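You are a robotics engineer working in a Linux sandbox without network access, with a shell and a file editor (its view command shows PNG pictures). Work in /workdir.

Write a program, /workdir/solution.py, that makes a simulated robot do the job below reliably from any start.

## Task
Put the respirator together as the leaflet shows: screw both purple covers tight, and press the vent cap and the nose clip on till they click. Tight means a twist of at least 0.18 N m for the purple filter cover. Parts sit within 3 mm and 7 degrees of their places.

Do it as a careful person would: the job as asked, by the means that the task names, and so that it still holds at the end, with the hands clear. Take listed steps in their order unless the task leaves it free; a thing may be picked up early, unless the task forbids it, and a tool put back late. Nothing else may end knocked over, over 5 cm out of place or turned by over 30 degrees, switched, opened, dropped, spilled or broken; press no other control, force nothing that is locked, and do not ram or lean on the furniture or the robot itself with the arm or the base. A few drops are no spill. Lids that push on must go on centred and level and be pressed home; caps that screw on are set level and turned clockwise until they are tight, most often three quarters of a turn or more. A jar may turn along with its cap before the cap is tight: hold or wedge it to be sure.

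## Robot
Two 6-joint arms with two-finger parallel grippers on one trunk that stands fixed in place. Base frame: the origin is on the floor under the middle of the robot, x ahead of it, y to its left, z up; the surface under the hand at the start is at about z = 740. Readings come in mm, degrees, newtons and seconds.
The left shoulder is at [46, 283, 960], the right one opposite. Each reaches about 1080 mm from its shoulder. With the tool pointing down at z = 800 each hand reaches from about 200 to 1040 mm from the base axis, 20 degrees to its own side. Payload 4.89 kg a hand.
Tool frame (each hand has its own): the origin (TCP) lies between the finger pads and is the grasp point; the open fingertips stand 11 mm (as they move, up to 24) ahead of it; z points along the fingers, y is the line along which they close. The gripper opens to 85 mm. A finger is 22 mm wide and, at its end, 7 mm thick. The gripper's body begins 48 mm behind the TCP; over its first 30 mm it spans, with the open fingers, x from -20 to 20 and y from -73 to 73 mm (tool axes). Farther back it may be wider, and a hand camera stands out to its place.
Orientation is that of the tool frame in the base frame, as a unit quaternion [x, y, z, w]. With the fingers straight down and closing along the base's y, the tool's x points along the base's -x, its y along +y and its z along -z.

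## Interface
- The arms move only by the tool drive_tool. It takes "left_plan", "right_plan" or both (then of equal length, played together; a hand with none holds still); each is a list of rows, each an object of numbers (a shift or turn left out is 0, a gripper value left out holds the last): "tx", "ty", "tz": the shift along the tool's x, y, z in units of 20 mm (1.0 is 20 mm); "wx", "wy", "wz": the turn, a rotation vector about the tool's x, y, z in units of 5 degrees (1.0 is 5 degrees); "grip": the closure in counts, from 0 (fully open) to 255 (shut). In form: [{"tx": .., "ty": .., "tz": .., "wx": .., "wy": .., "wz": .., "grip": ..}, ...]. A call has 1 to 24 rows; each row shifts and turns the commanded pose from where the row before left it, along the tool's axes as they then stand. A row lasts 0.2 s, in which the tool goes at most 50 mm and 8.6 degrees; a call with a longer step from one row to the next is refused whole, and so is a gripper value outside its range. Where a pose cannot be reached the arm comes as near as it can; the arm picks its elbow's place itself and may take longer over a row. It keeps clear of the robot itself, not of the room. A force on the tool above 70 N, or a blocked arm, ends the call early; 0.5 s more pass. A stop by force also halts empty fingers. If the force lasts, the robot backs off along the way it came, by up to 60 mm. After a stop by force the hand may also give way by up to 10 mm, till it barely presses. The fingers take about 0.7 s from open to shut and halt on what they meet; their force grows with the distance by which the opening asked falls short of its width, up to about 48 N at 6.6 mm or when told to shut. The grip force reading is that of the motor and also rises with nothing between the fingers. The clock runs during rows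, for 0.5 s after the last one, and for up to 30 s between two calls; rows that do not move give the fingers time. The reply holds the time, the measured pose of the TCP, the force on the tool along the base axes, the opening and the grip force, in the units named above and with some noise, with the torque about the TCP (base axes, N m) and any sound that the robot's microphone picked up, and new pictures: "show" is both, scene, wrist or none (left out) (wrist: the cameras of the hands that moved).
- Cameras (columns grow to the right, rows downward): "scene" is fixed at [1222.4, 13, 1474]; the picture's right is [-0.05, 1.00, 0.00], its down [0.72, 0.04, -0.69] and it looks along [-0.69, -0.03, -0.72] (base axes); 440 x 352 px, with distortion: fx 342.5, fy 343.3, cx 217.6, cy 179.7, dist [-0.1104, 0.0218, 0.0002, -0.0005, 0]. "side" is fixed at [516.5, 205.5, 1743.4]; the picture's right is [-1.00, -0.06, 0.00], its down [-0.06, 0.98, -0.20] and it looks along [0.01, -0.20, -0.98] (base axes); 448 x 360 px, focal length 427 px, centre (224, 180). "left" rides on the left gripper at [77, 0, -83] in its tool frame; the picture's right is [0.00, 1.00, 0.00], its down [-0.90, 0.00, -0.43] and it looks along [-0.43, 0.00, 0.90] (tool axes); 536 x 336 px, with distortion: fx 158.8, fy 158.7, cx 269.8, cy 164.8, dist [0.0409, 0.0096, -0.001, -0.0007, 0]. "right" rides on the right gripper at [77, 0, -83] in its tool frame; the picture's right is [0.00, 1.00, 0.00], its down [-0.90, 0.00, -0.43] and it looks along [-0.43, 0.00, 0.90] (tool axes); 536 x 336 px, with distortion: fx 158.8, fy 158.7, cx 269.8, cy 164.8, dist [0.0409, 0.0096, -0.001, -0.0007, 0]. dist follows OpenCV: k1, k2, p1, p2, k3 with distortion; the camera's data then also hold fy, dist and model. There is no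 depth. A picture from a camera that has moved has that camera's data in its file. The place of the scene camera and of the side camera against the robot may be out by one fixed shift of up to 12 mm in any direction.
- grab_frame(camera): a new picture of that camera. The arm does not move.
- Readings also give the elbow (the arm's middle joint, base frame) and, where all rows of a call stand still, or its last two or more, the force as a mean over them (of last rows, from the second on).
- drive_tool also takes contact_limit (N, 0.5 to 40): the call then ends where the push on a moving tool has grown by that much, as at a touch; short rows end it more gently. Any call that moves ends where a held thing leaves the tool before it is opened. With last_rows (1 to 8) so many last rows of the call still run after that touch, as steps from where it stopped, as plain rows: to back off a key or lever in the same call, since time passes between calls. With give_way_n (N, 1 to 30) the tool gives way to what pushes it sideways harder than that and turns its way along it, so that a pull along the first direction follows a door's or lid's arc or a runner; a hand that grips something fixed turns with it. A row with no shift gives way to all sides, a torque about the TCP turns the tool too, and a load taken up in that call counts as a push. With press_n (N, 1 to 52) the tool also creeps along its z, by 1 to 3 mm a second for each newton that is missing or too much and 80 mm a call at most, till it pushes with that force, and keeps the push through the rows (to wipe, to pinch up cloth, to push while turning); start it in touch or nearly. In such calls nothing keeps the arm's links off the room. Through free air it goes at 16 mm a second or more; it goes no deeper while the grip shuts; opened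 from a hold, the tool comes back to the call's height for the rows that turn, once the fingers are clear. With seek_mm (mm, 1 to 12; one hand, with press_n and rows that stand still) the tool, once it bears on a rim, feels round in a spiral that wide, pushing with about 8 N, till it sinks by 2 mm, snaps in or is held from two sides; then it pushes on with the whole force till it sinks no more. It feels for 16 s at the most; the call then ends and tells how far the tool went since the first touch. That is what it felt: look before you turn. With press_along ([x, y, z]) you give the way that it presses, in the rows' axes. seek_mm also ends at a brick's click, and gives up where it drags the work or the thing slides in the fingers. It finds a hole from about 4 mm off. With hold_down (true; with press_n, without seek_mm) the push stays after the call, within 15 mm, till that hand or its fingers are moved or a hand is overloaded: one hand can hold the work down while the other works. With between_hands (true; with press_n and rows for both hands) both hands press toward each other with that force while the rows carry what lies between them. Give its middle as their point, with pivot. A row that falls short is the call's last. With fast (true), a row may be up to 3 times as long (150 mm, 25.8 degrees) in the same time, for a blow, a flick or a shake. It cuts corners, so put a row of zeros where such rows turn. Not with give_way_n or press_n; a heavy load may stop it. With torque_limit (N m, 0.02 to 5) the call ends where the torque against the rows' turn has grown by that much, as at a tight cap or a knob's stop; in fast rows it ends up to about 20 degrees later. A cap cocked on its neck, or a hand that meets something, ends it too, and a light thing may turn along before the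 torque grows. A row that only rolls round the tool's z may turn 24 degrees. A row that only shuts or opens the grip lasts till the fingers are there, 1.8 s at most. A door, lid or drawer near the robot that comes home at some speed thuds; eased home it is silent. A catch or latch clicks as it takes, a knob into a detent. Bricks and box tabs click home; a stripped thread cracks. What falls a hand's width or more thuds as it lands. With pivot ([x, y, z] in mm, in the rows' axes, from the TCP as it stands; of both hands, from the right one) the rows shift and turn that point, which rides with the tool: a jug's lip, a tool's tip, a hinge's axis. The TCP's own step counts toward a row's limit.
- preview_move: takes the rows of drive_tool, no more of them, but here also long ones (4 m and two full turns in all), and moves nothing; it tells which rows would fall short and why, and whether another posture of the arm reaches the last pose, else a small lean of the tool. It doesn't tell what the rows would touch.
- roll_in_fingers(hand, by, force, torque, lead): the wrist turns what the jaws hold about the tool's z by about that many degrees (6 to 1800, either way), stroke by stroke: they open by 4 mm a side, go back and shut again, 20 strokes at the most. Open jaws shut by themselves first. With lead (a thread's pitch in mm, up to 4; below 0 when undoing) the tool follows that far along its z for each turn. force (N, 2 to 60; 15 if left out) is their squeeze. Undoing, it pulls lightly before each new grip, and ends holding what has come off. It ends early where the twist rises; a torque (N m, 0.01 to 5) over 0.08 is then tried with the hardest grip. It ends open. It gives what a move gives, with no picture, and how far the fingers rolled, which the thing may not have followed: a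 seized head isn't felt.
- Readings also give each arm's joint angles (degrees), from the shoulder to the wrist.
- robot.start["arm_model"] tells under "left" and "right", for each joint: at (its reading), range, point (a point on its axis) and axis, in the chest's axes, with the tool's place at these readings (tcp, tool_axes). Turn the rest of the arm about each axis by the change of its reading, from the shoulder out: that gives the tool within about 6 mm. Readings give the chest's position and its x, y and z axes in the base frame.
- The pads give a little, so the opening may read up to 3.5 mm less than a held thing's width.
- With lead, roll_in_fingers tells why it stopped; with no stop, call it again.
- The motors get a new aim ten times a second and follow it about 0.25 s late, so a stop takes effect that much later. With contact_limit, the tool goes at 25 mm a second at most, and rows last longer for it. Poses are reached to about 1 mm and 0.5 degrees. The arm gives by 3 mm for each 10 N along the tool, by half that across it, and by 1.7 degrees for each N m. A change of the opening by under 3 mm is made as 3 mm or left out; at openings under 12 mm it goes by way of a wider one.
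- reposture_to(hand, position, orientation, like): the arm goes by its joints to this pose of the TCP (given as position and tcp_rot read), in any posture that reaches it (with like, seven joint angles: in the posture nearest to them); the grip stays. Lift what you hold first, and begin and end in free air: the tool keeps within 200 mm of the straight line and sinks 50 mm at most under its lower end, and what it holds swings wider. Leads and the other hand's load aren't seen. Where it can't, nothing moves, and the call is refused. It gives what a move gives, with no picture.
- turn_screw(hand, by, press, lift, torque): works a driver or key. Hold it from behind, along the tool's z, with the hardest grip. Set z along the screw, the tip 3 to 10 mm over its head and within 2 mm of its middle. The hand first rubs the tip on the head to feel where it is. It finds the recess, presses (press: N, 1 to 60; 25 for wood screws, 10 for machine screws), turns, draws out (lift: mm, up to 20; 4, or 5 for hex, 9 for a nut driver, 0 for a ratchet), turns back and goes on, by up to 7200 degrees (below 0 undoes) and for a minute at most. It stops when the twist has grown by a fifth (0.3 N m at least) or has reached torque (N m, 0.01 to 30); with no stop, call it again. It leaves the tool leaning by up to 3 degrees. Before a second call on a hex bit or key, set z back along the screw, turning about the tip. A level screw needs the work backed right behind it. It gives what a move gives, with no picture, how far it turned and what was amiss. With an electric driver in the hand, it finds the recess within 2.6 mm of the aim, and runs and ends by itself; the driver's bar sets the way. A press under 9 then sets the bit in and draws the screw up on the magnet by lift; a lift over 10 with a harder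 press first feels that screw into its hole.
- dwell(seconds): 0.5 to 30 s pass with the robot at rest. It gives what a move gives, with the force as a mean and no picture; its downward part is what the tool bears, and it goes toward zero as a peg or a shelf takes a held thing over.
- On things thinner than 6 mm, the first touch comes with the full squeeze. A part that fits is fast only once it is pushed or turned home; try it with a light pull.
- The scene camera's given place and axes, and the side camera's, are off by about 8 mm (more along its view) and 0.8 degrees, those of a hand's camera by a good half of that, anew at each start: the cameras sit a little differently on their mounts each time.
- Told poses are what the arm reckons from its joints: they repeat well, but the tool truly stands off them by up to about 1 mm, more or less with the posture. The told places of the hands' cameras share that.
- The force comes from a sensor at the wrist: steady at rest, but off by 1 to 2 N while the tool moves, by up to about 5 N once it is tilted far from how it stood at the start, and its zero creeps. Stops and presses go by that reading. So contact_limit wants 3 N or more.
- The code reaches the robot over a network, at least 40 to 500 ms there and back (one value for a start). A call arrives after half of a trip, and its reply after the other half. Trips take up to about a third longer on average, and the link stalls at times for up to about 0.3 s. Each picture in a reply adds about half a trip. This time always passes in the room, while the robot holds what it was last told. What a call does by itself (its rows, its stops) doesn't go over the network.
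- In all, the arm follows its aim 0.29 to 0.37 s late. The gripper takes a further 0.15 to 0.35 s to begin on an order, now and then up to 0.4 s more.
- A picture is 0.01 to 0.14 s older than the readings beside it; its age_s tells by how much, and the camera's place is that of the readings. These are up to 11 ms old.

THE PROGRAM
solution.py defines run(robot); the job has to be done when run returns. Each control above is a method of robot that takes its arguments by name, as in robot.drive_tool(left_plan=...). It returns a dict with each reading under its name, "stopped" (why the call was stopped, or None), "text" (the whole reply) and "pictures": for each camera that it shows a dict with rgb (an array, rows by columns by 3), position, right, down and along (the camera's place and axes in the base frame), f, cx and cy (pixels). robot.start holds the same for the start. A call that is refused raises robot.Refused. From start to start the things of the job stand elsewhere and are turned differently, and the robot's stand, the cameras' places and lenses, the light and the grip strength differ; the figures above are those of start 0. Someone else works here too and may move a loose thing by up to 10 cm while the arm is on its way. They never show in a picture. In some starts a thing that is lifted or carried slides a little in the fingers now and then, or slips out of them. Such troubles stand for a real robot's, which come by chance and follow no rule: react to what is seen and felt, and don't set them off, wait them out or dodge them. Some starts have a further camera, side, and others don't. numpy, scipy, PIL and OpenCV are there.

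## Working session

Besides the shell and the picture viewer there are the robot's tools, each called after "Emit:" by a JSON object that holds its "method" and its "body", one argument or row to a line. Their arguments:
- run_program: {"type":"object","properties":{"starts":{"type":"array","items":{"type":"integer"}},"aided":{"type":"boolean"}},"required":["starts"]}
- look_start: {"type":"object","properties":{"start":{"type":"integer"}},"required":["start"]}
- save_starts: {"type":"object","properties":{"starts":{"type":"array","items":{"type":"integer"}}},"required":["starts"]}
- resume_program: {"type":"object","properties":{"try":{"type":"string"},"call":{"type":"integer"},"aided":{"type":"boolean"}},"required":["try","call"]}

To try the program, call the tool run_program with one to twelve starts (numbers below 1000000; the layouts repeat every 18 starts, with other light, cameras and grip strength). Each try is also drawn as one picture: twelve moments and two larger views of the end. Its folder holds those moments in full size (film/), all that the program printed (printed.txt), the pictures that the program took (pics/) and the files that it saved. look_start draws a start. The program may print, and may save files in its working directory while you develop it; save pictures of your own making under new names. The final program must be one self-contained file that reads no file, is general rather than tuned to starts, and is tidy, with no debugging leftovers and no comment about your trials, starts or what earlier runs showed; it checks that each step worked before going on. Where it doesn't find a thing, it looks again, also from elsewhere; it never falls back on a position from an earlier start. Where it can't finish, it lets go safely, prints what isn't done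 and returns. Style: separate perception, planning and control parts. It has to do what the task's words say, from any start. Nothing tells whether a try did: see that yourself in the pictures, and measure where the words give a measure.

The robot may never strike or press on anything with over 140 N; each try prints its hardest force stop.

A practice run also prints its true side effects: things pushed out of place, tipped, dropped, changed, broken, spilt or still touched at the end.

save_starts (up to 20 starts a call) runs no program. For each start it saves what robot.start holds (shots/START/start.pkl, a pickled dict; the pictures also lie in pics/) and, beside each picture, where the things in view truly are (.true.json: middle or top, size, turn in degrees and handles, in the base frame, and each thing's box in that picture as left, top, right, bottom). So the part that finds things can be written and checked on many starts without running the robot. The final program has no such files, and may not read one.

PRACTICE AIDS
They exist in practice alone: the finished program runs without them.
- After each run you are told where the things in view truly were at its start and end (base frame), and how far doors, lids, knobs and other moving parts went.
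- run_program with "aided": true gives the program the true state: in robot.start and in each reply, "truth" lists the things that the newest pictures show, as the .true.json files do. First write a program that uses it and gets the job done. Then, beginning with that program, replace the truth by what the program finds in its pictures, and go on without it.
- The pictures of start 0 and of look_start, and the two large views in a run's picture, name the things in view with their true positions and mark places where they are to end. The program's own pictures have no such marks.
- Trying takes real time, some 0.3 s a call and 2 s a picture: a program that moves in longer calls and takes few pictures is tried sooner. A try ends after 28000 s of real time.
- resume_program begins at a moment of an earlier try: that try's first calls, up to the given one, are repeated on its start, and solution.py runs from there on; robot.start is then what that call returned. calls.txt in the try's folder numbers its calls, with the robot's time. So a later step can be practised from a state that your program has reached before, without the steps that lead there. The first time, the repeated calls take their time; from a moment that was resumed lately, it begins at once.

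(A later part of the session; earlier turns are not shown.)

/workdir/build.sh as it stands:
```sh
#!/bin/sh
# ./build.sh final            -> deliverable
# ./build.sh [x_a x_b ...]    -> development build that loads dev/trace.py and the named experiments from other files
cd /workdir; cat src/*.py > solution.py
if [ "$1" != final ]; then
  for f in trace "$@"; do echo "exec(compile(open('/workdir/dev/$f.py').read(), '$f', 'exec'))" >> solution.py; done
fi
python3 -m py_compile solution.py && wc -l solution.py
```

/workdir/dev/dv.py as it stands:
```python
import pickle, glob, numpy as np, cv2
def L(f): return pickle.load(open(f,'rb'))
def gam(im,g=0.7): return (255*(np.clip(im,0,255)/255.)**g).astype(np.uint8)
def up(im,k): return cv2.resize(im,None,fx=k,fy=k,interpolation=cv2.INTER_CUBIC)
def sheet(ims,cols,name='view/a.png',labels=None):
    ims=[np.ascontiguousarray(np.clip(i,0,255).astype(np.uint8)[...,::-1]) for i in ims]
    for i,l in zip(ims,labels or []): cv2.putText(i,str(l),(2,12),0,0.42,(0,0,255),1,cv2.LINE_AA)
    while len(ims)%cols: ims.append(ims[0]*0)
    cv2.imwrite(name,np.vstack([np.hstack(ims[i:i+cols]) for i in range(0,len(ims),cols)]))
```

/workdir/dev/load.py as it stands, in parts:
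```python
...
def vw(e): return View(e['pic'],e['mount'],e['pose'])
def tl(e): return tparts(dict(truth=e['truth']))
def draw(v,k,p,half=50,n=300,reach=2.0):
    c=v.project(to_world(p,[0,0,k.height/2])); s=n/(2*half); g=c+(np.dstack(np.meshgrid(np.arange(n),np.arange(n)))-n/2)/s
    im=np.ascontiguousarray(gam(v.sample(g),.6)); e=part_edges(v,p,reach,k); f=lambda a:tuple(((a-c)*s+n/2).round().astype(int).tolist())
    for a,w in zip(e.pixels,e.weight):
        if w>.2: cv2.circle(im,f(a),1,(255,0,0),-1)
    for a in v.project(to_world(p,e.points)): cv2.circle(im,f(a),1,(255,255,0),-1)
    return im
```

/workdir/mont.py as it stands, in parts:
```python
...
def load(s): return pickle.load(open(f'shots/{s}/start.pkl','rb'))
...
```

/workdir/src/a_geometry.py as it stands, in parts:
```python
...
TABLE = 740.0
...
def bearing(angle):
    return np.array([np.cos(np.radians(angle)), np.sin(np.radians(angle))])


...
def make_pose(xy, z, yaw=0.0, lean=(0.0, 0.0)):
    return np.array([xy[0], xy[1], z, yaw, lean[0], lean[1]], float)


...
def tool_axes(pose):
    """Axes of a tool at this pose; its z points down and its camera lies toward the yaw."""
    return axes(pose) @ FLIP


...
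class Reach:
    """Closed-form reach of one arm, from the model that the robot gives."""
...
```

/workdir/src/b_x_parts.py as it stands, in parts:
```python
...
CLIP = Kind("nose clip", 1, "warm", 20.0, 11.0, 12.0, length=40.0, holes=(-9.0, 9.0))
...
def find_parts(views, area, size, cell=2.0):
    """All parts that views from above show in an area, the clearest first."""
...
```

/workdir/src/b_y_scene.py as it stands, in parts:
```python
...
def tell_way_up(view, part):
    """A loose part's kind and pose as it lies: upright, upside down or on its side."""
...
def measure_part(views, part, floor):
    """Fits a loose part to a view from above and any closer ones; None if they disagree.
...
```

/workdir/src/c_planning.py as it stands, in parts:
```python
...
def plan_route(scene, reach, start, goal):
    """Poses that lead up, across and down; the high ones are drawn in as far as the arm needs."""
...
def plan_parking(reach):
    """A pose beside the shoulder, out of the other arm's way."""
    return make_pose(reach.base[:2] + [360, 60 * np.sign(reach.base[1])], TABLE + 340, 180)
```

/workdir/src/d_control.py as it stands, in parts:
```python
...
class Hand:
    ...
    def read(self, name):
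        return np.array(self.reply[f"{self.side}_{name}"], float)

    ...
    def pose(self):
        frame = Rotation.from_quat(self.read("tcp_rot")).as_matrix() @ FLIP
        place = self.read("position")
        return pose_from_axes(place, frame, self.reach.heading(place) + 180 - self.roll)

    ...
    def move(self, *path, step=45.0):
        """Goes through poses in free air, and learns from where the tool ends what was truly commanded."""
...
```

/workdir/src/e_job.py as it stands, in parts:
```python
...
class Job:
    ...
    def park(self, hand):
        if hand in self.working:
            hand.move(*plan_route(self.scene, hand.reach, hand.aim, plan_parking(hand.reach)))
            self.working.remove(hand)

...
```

Emit:
{"method": "run_program", "body": {
  "starts": [3,4],
  "aided": true
}}

```text
start 3: the program ran to its end; ended at 1157 s after 688 calls; force stops 0; side effects: resp cover1 on the floor; picture: runs/061_start3/film.png
truly, at the start (base frame, mm): respirator mask middle [681.0, -2.0, 789.0], turned -135.0 degrees; blue valve disc middle [602.0, 202.0, 754.0], turned 89.0 degrees; blue valve disc middle [709.0, 303.0, 754.0], turned -68.0 degrees; blue valve disc middle [774.0, 153.0, 754.0], turned -158.0 degrees; orange sealing ring middle [684.0, 206.0, 759.0], turned -135.0 degrees; grey filter cartridge middle [905.0, 102.0, 762.0], turned 41.0 degrees; white filter disc middle [780.0, 245.0, 759.0], turned -135.0 degrees; orange sealing ring middle [472.0, -6.0, 759.0], turned -135.0 degrees; grey filter cartridge middle [616.0, -156.0, 762.0], turned 8.0 degrees; white filter disc middle [433.0, -101.0, 759.0], turned -135.0 degrees; purple filter cover middle [886.0, 237.0, 769.0], turned 104.0 degrees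; purple filter cover middle [469.0, -219.0, 769.0], turned -54.0 degrees; silver vent cap middle [790.0, 336.0, 759.0], turned -93.0 degrees; yellow nose clip middle [378.0, -121.0, 755.0], turned -23.0 degrees; teal project board middle [646.0, 33.0, 748.0], turned -135.0 degrees; leaflet middle [908.0, -134.0, 873.0], turned -127.0 degrees
truly, at the end (base frame, mm): respirator mask middle [681.0, -2.0, 789.0], turned -135.0 degrees; blue valve disc middle [730.0, 72.0, 755.0], turned -101.0 degrees; blue valve disc middle [709.0, 303.0, 754.0], turned -68.0 degrees; blue valve disc middle [774.0, 153.0, 754.0], turned -158.0 degrees; orange sealing ring middle [684.0, 206.0, 759.0], turned -135.0 degrees; grey filter cartridge middle [905.0, 102.0, 762.0], turned 41.0 degrees; white filter disc middle [780.0, 245.0, 759.0], turned -135.0 degrees; orange sealing ring middle [471.0, -7.0, 759.0], turned -135.0 degrees; grey filter cartridge middle [600.0, -152.0, 762.0], turned -52.0 degrees; white filter disc middle [433.0, -101.0, 759.0], turned -135.0 degrees; purple filter cover middle [889.0, 235.0, 769.0], turned 103.0 degrees; purple filter cover middle [515.0, -31.0, 20.0], turned 179.0 degrees; silver vent cap middle [529.0, -96.0, 759.0], turned -72.0 degrees; yellow nose clip middle [419.0, -182.0, 755.0], turned -83.0 degrees
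| purple >0/1 >180/55 !!the fingers did not close on the filter  =180/63 >180/1 >162/46 !the fingers did not close on the filter  >180/1 >180/55 !the fingers did not close on the filter  >180/0 >0/92 !the fingers did not close on the filter  | silver >0/1 >90/4 >180/1 =180/1 >180/1 >90/2 >0/0 OK 0/1 | grey >0/0 >90/11 >180/1 =180/1 >180/1 >90/6 >0/1 OK 0/0 | yellow >0/1 >90/0 >180/0 =180/0 !the fingers did not close on the nose cl !the nose clip can't be reached !the nose clip can't be reached | blue =179/0 !the valve disc can't be reached !the valve disc can't be reached !the valve disc can't be reached

start 4: the program ran to its end; ended at 982 s after 618 calls; force stops 0; side effects: resp valve1 on the floor; resp valve2 on the floor; picture: runs/061_start4/film.png
truly, at the start (base frame, mm): respirator mask middle [681.0, -73.0, 789.0], turned -135.0 degrees; blue valve disc middle [595.0, 59.0, 754.0], turned 44.0 degrees; blue valve disc middle [821.0, -22.0, 754.0], turned 53.0 degrees; blue valve disc middle [433.0, -275.0, 754.0], turned -126.0 degrees; orange sealing ring middle [684.0, 136.0, 759.0], turned -135.0 degrees; grey filter cartridge middle [704.0, 227.0, 762.0], turned -108.0 degrees; white filter disc middle [780.0, 175.0, 759.0], turned -135.0 degrees; orange sealing ring middle [472.0, -76.0, 759.0], turned -135.0 degrees; grey filter cartridge middle [354.0, -124.0, 762.0], turned -121.0 degrees; white filter disc middle [433.0, -172.0, 759.0], turned -135.0 degrees; purple filter cover middle [551.0, -21.0, 769.0], turned 130.0 degrees; purple filter cover middle [554.0, -162.0, 769.0], turned -17.0 degrees; silver vent cap middle [928.0, 63.0, 759.0], turned -166.0 degrees; yellow nose clip middle [557.0, -322.0, 755.0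], turned -52.0 degrees; teal project board middle [646.0, -37.0, 748.0], turned -135.0 degrees; leaflet middle [898.0, -209.0, 873.0], turned -138.0 degrees
truly, at the end (base frame, mm): respirator mask middle [681.0, -73.0, 789.0], turned -135.0 degrees; blue valve disc middle [477.0, -114.0, 754.0], turned 132.0 degrees; orange sealing ring middle [684.0, 136.0, 759.0], turned -135.0 degrees; grey filter cartridge middle [784.0, 73.0, 762.0], turned -113.0 degrees; white filter disc middle [780.0, 175.0, 759.0], turned -135.0 degrees; orange sealing ring middle [472.0, -76.0, 759.0], turned -135.0 degrees; grey filter cartridge middle [546.0, -22.0, 775.0], turned -32.0 degrees; white filter disc middle [433.0, -172.0, 759.0], turned -135.0 degrees; purple filter cover middle [359.0, -210.0, 769.0], turned 29.0 degrees; purple filter cover middle [554.0, -162.0, 769.0], turned -17.0 degrees; silver vent cap middle [901.0, 142.0, 769.0], turned 170.0 degrees; yellow nose clip middle [512.0, -1.0, 759.0], turned 69.0 degrees
| purple >0/0 !!the arm fell short =0/8 | silver >0/1 >90/18 !!the fingers met something over the vent  =90/22 !no loose vent cap is in sight !no loose vent cap is in sight !no loose vent cap is in sight | grey >0/1 >90/7 >180/0 =180/0 >180/0 >90/16 !the fingers met something over the filte OK 0/1 | yellow >90/20 !!the fingers met something over the nose  =90/24 !the fingers met something over the nose  !the fingers met something over the nose  !the nose clip can't be reached | blue =0/75
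```

```bash
cd /workdir; cut -c1-170 runs/061_start3/trace.txt | grep -v 'calibrated\|stock' | head -110; echo ======; cut -c1-170 runs/061_start4/trace.txt | grep -v 'calibrated\|stock' | head -70
```

```text
[30] t=182 pick filter cover right at [ 468.7 -218.5  828.5  344.9   -0.1    0. ] hold [ 0.4  0.  30.   0.   0.   0. ] w=65.7 g=19.3
      feel False [-0.3 -0.3  0. ] F [ 0.1  0.3 -0.6]
      feel True [-0.2 -0.2  4.1] F [ 0.2 -0.2  0. ]
      feel False [0.2 0.2 0.7] F [-1.2  1.5 -1. ]
      feel True [0.4 0.1 3.6] F [-1.9  1.2  0. ]
[32] t=264 pick filter cover right at [ 512.5 -141.2  836.6  254.6    0.2   -0. ] hold [-0.2  0.  37.8  0.   0.   0. ] w=66.1 g=19.7
      feel False [0.1 0.2 0.5] F [ 0.1  0.4 -1. ]
      feel True [-0.2  0.3  4.1] F [0.  0.4 0. ]
      feel False [0.7 0.1 0.1] F [-0.9  1.2 -1.1]
      feel True [ 0.8 -0.1  4.8] F [-1.3  1.2 -0.2]
[37] t=365 pick filter cover left at [534.4  27.9 841.3 213.7 -15.4 -10.2] hold [-0.7  0.  38.2  0.   0.   0. ] w=65.4 g=19.9
      feel False [-0.1 -0.1  0.4] F [-0.4  0.1 -0.6]
      feel True [-0.3  0.1  6.4] F [ 0.2  0.4 -0.1]
      feel False [-0.2  0.1 -0.5] F [-1.3  0.2  0.7]
      feel True [-0.2  0.1  4.8] F [-1.6  0.5  1.3]
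[41] t=463 pick filter cover left at [522.5 113.9 836.3 194.6  -0.1   0.5] hold [ 0.1  0.  37.3  0.   0.   0. ] w=65.7 g=19.9
      feel False [-0.2  0.2 -0.5] F [-0.4 -0.1 -0.1]
      feel True [-0.3  0.3  4.1] F [-0.5  0.2  0.5]
      feel False [ 0.2 -0.1 -0.4] F [-0.7 -0.1  0.3]
      feel True [ 0.3 -0.3  4.3] F [-0.9 -0.3  1.2]
     * 498.9 ['heard: thud']  at [529.6, 50.4, 839.8]
[43] t=540 pick vent cap left at [789.7 335.8 828.3  94.9   0.2   0.3] hold [-0.1  0.  28.4  0.   0.   0. ] w=38.4 g=19.4
      feel False [ 0.1 -0.4 -0.1] F [-0.2  0.   0.1]
      feel True [ 0.1 -0.5  3.8] F [-0.4  0.9  1.3]
      feel False [-0.6  0.2 -0.2] F [-0.8 -0.1  1.1]
      feel True [-0.8  0.1  4.1] F [-1.2  0.   0.9]
      feel False [-0.8  0.5  0.2] F [-0.7 -0.6  1.4]
      feel True [ 0.1 -0.  10. ] F [-0.8  0.2  1.1]
[45] t=628 pick vent cap left at [783.4 343.7 825.8 125.1  -0.1  -0.1] hold [ 0.   0.  27.2  0.   0.   0. ] w=38.0 g=19.6
      feel False [ 0.4 -0.4  0.1] F [-0.2 -0.4  0.3]
      feel True [ 0.6 -0.4  4.1] F [ 0.  -0.1  0.2]
      feel False [-0.2  0.5 -0.4] F [-1.1 -0.1  1. ]
      feel True [ 0.  -0.3  4. ] F [-0.6 -0.4  1.1]
      feel False [-0.1 -0.  -0.9] F [-0.8 -0.4  1.4]
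      feel True [-0.2 -0.1 10.8] F [-0.7  0.   1.1]
[47] t=708 pick vent cap left at [782.6 343.3 827.7 124.7  -0.1   0.2] hold [-0.3  0.  28.5  0.   0.   0. ] w=38.0 g=19.5
      feel False [ 0.3 -0.4 -0.6] F [ 0.3 -0.6  0. ]
      feel True [ 0.4 -0.7  4. ] F [-0.6 -0.4  0.5]
   laid at [528.9 -95.3 749.  120.    0.    0. ]
[49] t=751 pick filter cartridge right at [ 615.7 -155.8  830.2  175.    -0.1    0. ] hold [-0.1  0.  31.8  0.   0.   0. ] w=51.7 g=19.9
      feel False [-0.4  0.1 -0.3] F [ 0.4  0.8 -0.2]
      feel True [-0.5 -0.   4.3] F [0.8 0.7 0.2]
      feel False [-0.4  0.2  0.6] F [ 0.4 -0.1 -1.6]
      feel True [-0.3  0.3  3.5] F [ 1.   0.1 -0.6]
      feel False [0.4 0.5 0.4] F [ 0.5 -0.1 -1.2]
      feel True [0.2 0.4 4.6] F [ 0.7  0.  -1.1]
[51] t=838 pick filter cartridge right at [386.9 -52.5 825.6 125.   -0.1  -0.1] hold [ 0.   0.  26.7  0.   0.   0. ] w=51.7 g=19.3
      feel False [0.3 0.  0. ] F [ 0.6  0.4 -0.3]
      feel True [-0.  -0.1  4. ] F [ 0.6  0.6 -0.4]
      feel False [-0.2  0.5 -0.6] F [ 0.6  0.1 -1.5]
      feel True [-0.3  0.6  4.1] F [ 0.9  0.2 -1. ]
      feel False [-1.   0.2 -0.6] F [ 0.5 -0.4 -1.5]
      feel True [-1.1 -0.1  3.3] F [ 0.5 -0.5 -1.2]
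[53] t=923 pick filter cartridge right at [385.5 -51.7 830.9 124.7  -0.1  -0.1] hold [ 0.7  0.  31.4  0.   0.   0. ] w=51.7 g=19.0
      feel False [ 0.1 -0.  -1.1] F [ 0.5  0.2 -0.5]
      feel True [0.1 0.3 3.5] F [ 0.6  0.8 -0.3]
   laid at [ 599.6 -151.8  749.   120.     0.     0. ]
[55] t=959 pick nose clip right at [ 377.8 -120.5  825.   157.4   -0.4   -0. ] hold [ 0.1  0.  26.   0.   0.   0. ] w=20.1 g=19.9
      feel False [-0.2 -0.   0.2] F [0.1 0.9 0.1]
      feel True [-0.3 -0.1  3.8] F [ 0.3  0.6 -0.2]
      feel False [ 0.2 -0.6 -0.7] F [-2.1  1.7 -0.6]
      feel True [ 0.2 -0.4  4.8] F [-1.5  1.6  0.6]
      feel False [-0.1 -0.6 -0. ] F [-1.6  1.6 -0.9]
      feel True [ 0.1 -0.4  8.7] F [-1.6  1.8 -0.2]
  !pick: Failed the fingers did not close on the nose clip
  !pick: Failed the nose clip can't be reached
  !pick: Failed the nose clip can't be reached
[65] t=1119 pick valve disc left at [603.  202.5 826.1 175.    0.5  -0. ] hold [-0.4  0.  26.6  0.   0.   0. ] w=12.5 g=17.4
     * 1124.9 ['heard: thud']  at [682.7, 233.6, 903.8]
  !pick: Failed the valve disc can't be reached
  !pick: Failed the valve disc can't be reached
  !pick: Failed the valve disc can't be reached
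======
[30] t=157 pick filter cover right at [550.7 -19.3 828.4 355.4   0.1  -0. ] hold [ 0.1  0.  29.2  0.   0.   0. ] w=65.9 g=22.5
      feel False [ 0.2 -0.4 -0.5] F [-1.   0.7  0.7]
      feel True [ 0.4 -0.3  4.2] F [-0.4  1.2  1.1]
[32] t=203 pick vent cap left at [927.2  65.3 829.3 305.4   4.8  -6.7] hold [-3.2  0.  29.9  0.   8.   0. ] w=38.9 g=17.4
      feel False [-0.4 -0.1 -0.3] F [-0.2  1.1  0.2]
      feel True [-0.3 -0.   3.9] F [-0.3  1.   0.3]
      feel False [ 0.2 -0.4 -0.4] F [-0.5  1.  -0.9]
      feel True [ 0.2 -0.6  6.8] F [0.  0.5 0.1]
  !pick: Missing no loose vent cap is in sight
  !pick: Missing no loose vent cap is in sight
  !pick: Missing no loose vent cap is in sight
[72] t=521 pick filter cartridge right at [ 353.7 -123.2  830.2  145.1   -0.2   -0.2] hold [ 0.1  0.  31.1  0.   0.   0. ] w=52.1 g=17.7
      feel False [0.1 0.2 0.1] F [-0.6  0.7 -0.1]
      feel True [-0.1 -0.1  3.8] F [-0.1  0.8  1. ]
      feel False [ 0.1 -0.6 -0.5] F [0.2 1.8 1.7]
      feel True [-0.1 -0.3  4. ] F [-0.4  1.3  2.8]
      feel False [ 0.3  0.2 -0.2] F [0.4 1.8 1.6]
      feel True [0.3 0.2 4.8] F [0.5 1.7 3.2]
[74] t=599 pick filter cartridge right at [529.3 -11.5 825.9 234.9   0.1  -0.1] hold [-0.3  0.  27.   0.   0.   0. ] w=52.1 g=17.0
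      feel False [ 0.3  0.3 -0.1] F [-0.6  0.7 -0.3]
      feel True [0.8 0.4 3.7] F [-0.1  0.5  0.3]
      feel False [ 0.1  0.1 -0.7] F [0.3 1.4 1.8]
      feel True [0.3 0.4 3.6] F [0.2 1.8 3.3]
[78] t=669 pick filter cartridge left at [703.9 227.1 830.4 184.9  -0.   -0. ] hold [-0.2  0.  31.2  0.   0.   0. ] w=51.6 g=18.1
      feel False [ 0.5  0.2 -0.7] F [0.1 0.4 0.6]
      feel True [0.8 0.2 4.5] F [0.5 0.5 0.7]
   laid at [783.4  73.1 749.  180.    0.    0. ]
[80] t=701 pick nose clip right at [ 557.1 -321.8  824.9  128.7    0.     0.1] hold [-0.6  0.  25.8  0.   0.   0. ] w=20.0 g=18.6
      feel True [ 0.4  0.2 41.7] F [-0.5  0.2  0.4]
  !pick: Failed the fingers met something over the nose clip
  !pick: Failed the fingers met something over the nose clip
  !pick: Failed the nose clip can't be reached
[90] t=793 pick valve disc left at [595.3  58.  824.9 245.1  -0.   -0. ] hold [-0.1  0.  26.3  0.   0.   0. ] w=11.6 g=17.8
     * 798.5 ['heard: thud']  at [487.9, -163.1, 928.3]
[93] t=828 pick valve disc right at [ 433.3 -274.2  825.2  175.1    0.     0.1] hold [ 0.   0.  26.4  0.   0.   0. ] w=11.9 g=17.0
     * 832.8 ['heard: thud']  at [765.4, 109.7, 931.5]
[96] t=861 pick valve disc right at [820.9 -21.8 825.4 145.    0.2   0.3] hold [ 0.5  0.  26.9  0.   0.   0. ] w=12.4 g=18.7
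     * 868.7 ['heard: thud, thud, thud']  at [564.8, -90.5, 919.4]
[105] t=932 pick valve disc left at [680.1  56.9 825.6  54.9   0.1   0.1] hold [ 0.2  0.  26.2  0.   0.   0. ] w=11.9 g=16.2
     * 938.5 ['heard: thud, thud']  at [541.3, -148.5, 925.1]
[108] t=973 pick valve disc right at [ 477.  -113.2  825.4   94.8   -0.1   -0.1] hold [-0.2  0.  26.2  0.   0.   0. ] w=12.4 g=16.5
      feel True [0.2 0.2 5.8] F [-0.1  0.1  1.1]
```

View /workdir/runs/061_start3/film.png

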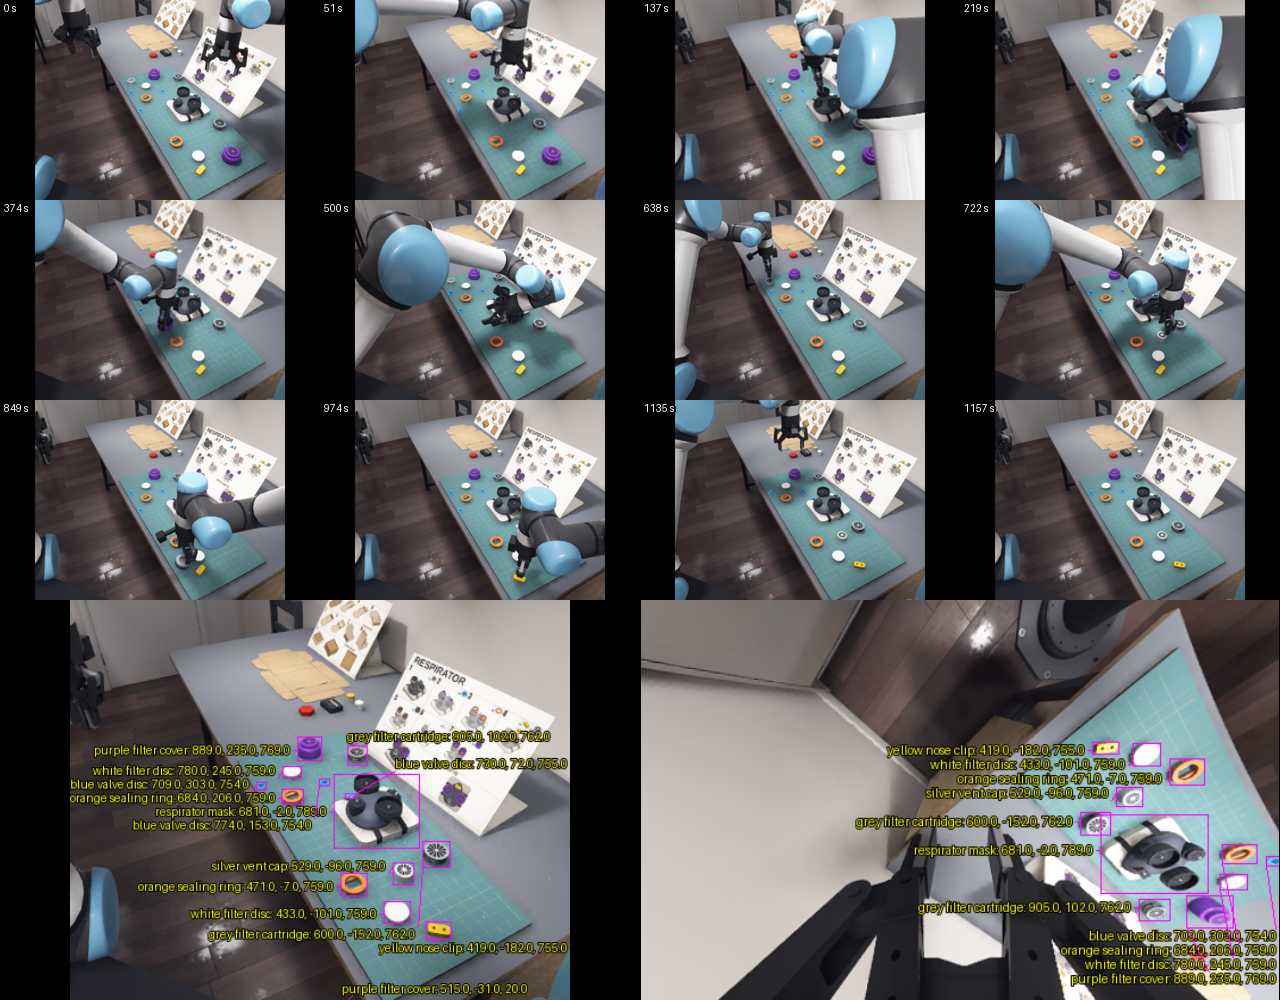

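```bash
cd /workdir; cat > dev/t_b.py <<'EOF'
exec(open('dev/load.py').read())
d=L('runs/061_start3/data.pkl'); log=d['log']
m=d['start']['arm_model']['left']; print(np.array(m['range']).tolist()); r=Reach(d['start'],'left'); print(vars(r))
ims=[];lab=[]
for n,e in enumerate(log):
    if e['step']==5 and e['tag'] in('confirm','approach'):
        v=vw(e); ts=[t for k,t in tl(e) if k is CLIP]
        if not ts or ts[0]['tilt']<90: continue
        c=np.array(ts[0]['centre'])
        if e['tag']=='confirm':
            ps=find_parts([v],make_pose(c,749),(280,280)); print(n,[(p.kind.name,p.pose[:4].round().tolist(),round(float(p.score),2)) for p in ps])
            p=[p for p in ps if p.kind is CLIP][0]; p.kind,p.pose=tell_way_up(v,p); views=[v]
        else: views.append(v)
        p.pose=measure_part(views,p,749); print(n,e['tag'],bool(p.kind.after),p.pose,c,ts[0]['yaw'],e['pose'])
        ims.append(draw(v,p.kind,p.pose,50,200)); lab.append(n)
sheet(ims,8,labels=lab)
EOF
python3 dev/t_b.py
cat > dev/x_prev.py <<'EOF'
def run(robot):
    job = Job(robot)
    for hand in job.hands[1:]:
        side = np.sign(hand.reach.base[1])
        hand.move(*plan_route(job.scene, hand.reach, hand.aim, plan_parking(hand.reach)))
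        job.park(job.hands[0])
        for x, z, a, lean in ((480, 400, 25, 115), (480, 400, 35, 115), (480, 400, 35, 110), (420, 450, 30, 115), (550, 350, 30, 115), (480, 300, 30, 120)):
            out = []
            for name, d, l, yaws in (('give', 270 - a, lean, (0, 90, -90)), ('take', 270 + a, 180 - lean, (0, -90, -180))):
                for dy in yaws:
                    goal = make_pose((x, 0), TABLE + z, d + dy, l * bearing(d))
                    path = [make_pose((x, 120), TABLE + z, d + dy), goal]
                    rows, at = [], hand.aim
                    for g, n in zip(path, (4, 12)):
                        ch = (g - at) / n
                        for _ in range(n):
                            fr = tool_axes(at); sp = Rotation.from_matrix(fr.T @ tool_axes(at + ch)).as_rotvec(degrees=True)
                            rows.append(dict(zip(("tx", "ty", "tz", "wx", "wy", "wz"), np.r_[ch[:3] @ fr / 20, sp / 5].tolist()))); at = at + ch
                    t = robot.preview_move(**{hand.side + '_plan': rows})['text']
                    out.append(f'{name}{dy}:' + ('ok' if 'short' not in t or 'no row' in t.lower() else t[:110].replace('\n', ' ')))
            print(x, z, a, lean, ' | '.join(out))
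EOF
./build.sh x_tools x_prev
```

```text
[[-170.0, 170.0], [-95.0, 112.0], [0.0, 0.0], [2.0, 164.0], [-66.0, 273.0], [-170.0, 170.0], [-175.0, 175.0]]
{'base': array([ 60. , 420. , 959.9]), 'span': np.float64(817.0337436010564), 'offset': np.float64(-133.9853), 'link': np.float64(99.98891999999996), 'tool': np.float64(242.0556699999999), 'roll_limit': 175.0, 'roll_sense': np.float64(-1.0)}
27 [('nose clip', [345.0, -124.0, 749.0, 90.0], 1.0), ('filter disc', [433.0, -100.0, 757.0, 0.0], 1.0), ('nose clip', [459.0, -20.0, 749.0, 135.0], 0.74), ('nose clip', [251.0, -24.0, 749.0, 30.0], 0.37), ('nose clip', [231.0, -30.0, 749.0, 45.0], 0.32), ('filter cartridge', [293.0, -68.0, 749.0, 0.0], 0.24), ('nose clip', [229.0, -200.0, 749.0, 15.0], 0.22)]
27 confirm True [ 344.9  -123.38  749.     86.53    0.      0.  ] [ 345. -124.  755.] -93.0 [347.9  -56.2  921.   267.08  -0.33  -0.15]
28 approach True [ 344.9  -123.35  749.     86.5     0.      0.  ] [ 345. -124.  755.] -93.0 [ 344.3  -124.1   825.    266.6     0.25    0.07]
29 [('filter cartridge', [309.0, -52.0, 749.0, 0.0], 0.24)]
1596 solution.pyTraceback (most recent call last):
  File "/workdir/dev/t_b.py", line 12, in <module>
    p=[p for p in ps if p.kind is CLIP][0]; p.kind,p.pose=tell_way_up(v,p); views=[v]
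      ~~~~~~~~~~~~~~~~~~~~~~~~~~~~~~~~~^^^
IndexError: list index out of range
```

Emit:
{"method": "run_program", "body": {
  "starts": [3],
  "aided": true
}}

```text
start 3: the program ran to its end; ended at 18 s after 38 calls; force stops 0; side effects: none; picture: runs/062_start3/film.png
truly, at the start (base frame, mm): respirator mask middle [681.0, -2.0, 789.0], turned -135.0 degrees; blue valve disc middle [602.0, 202.0, 754.0], turned 89.0 degrees; blue valve disc middle [709.0, 303.0, 754.0], turned -68.0 degrees; blue valve disc middle [774.0, 153.0, 754.0], turned -158.0 degrees; orange sealing ring middle [684.0, 206.0, 759.0], turned -135.0 degrees; grey filter cartridge middle [905.0, 102.0, 762.0], turned 41.0 degrees; white filter disc middle [780.0, 245.0, 759.0], turned -135.0 degrees; orange sealing ring middle [472.0, -6.0, 759.0], turned -135.0 degrees; grey filter cartridge middle [616.0, -156.0, 762.0], turned 8.0 degrees; white filter disc middle [433.0, -101.0, 759.0], turned -135.0 degrees; purple filter cover middle [886.0, 237.0, 769.0], turned 104.0 degrees; purple filter cover middle [469.0, -219.0, 769.0], turned -54.0 degrees; silver vent cap middle [790.0, 336.0, 759.0], turned -93.0 degrees; yellow nose clip middle [378.0, -121.0, 755.0], turned -23.0 degrees; teal project board middle [646.0, 33.0, 748.0], turned -135.0 degrees; leaflet middle [908.0, -134.0, 873.0], turned -127.0 degrees
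truly, at the end (base frame, mm): respirator mask middle [681.0, -2.0, 789.0], turned -135.0 degrees; blue valve disc middle [602.0, 202.0, 754.0], turned 89.0 degrees; blue valve disc middle [709.0, 303.0, 754.0], turned -68.0 degrees; blue valve disc middle [774.0, 153.0, 754.0], turned -158.0 degrees; orange sealing ring middle [684.0, 206.0, 759.0], turned -135.0 degrees; grey filter cartridge middle [905.0, 102.0, 762.0], turned 41.0 degrees; white filter disc middle [780.0, 245.0, 759.0], turned -135.0 degrees; orange sealing ring middle [472.0, -6.0, 759.0], turned -135.0 degrees; grey filter cartridge middle [616.0, -156.0, 762.0], turned 8.0 degrees; white filter disc middle [433.0, -101.0, 759.0], turned -135.0 degrees; purple filter cover middle [886.0, 237.0, 769.0], turned 104.0 degrees; purple filter cover middle [469.0, -219.0, 769.0], turned -54.0 degrees; silver vent cap middle [790.0, 336.0, 759.0], turned -93.0 degrees; yellow nose clip middle [378.0, -121.0, 755.0], turned -23.0 degrees
480 400 25 115 give0:ok | give90:ok | give-90:ok | take0:ok | take-90:ok | take-180:ok
480 400 35 115 give0:ok | give90:ok | give-90:ok | take0:ok | take-90:ok | take-180:ok
480 400 35 110 give0:ok | give90:ok | give-90:ok | take0:ok | take-90:ok | take-180:ok
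420 450 30 115 give0:ok | give90:ok | give-90:ok | take0:ok | take-90:ok | take-180:ok
550 350 30 115 give0:ok | give90:ok | give-90:ok | take0:ok | take-90:ok | take-180:ok
480 300 30 120 give0:ok | give90:ok | give-90:ok | take0:ok | take-90:ok | take-180:ok
```

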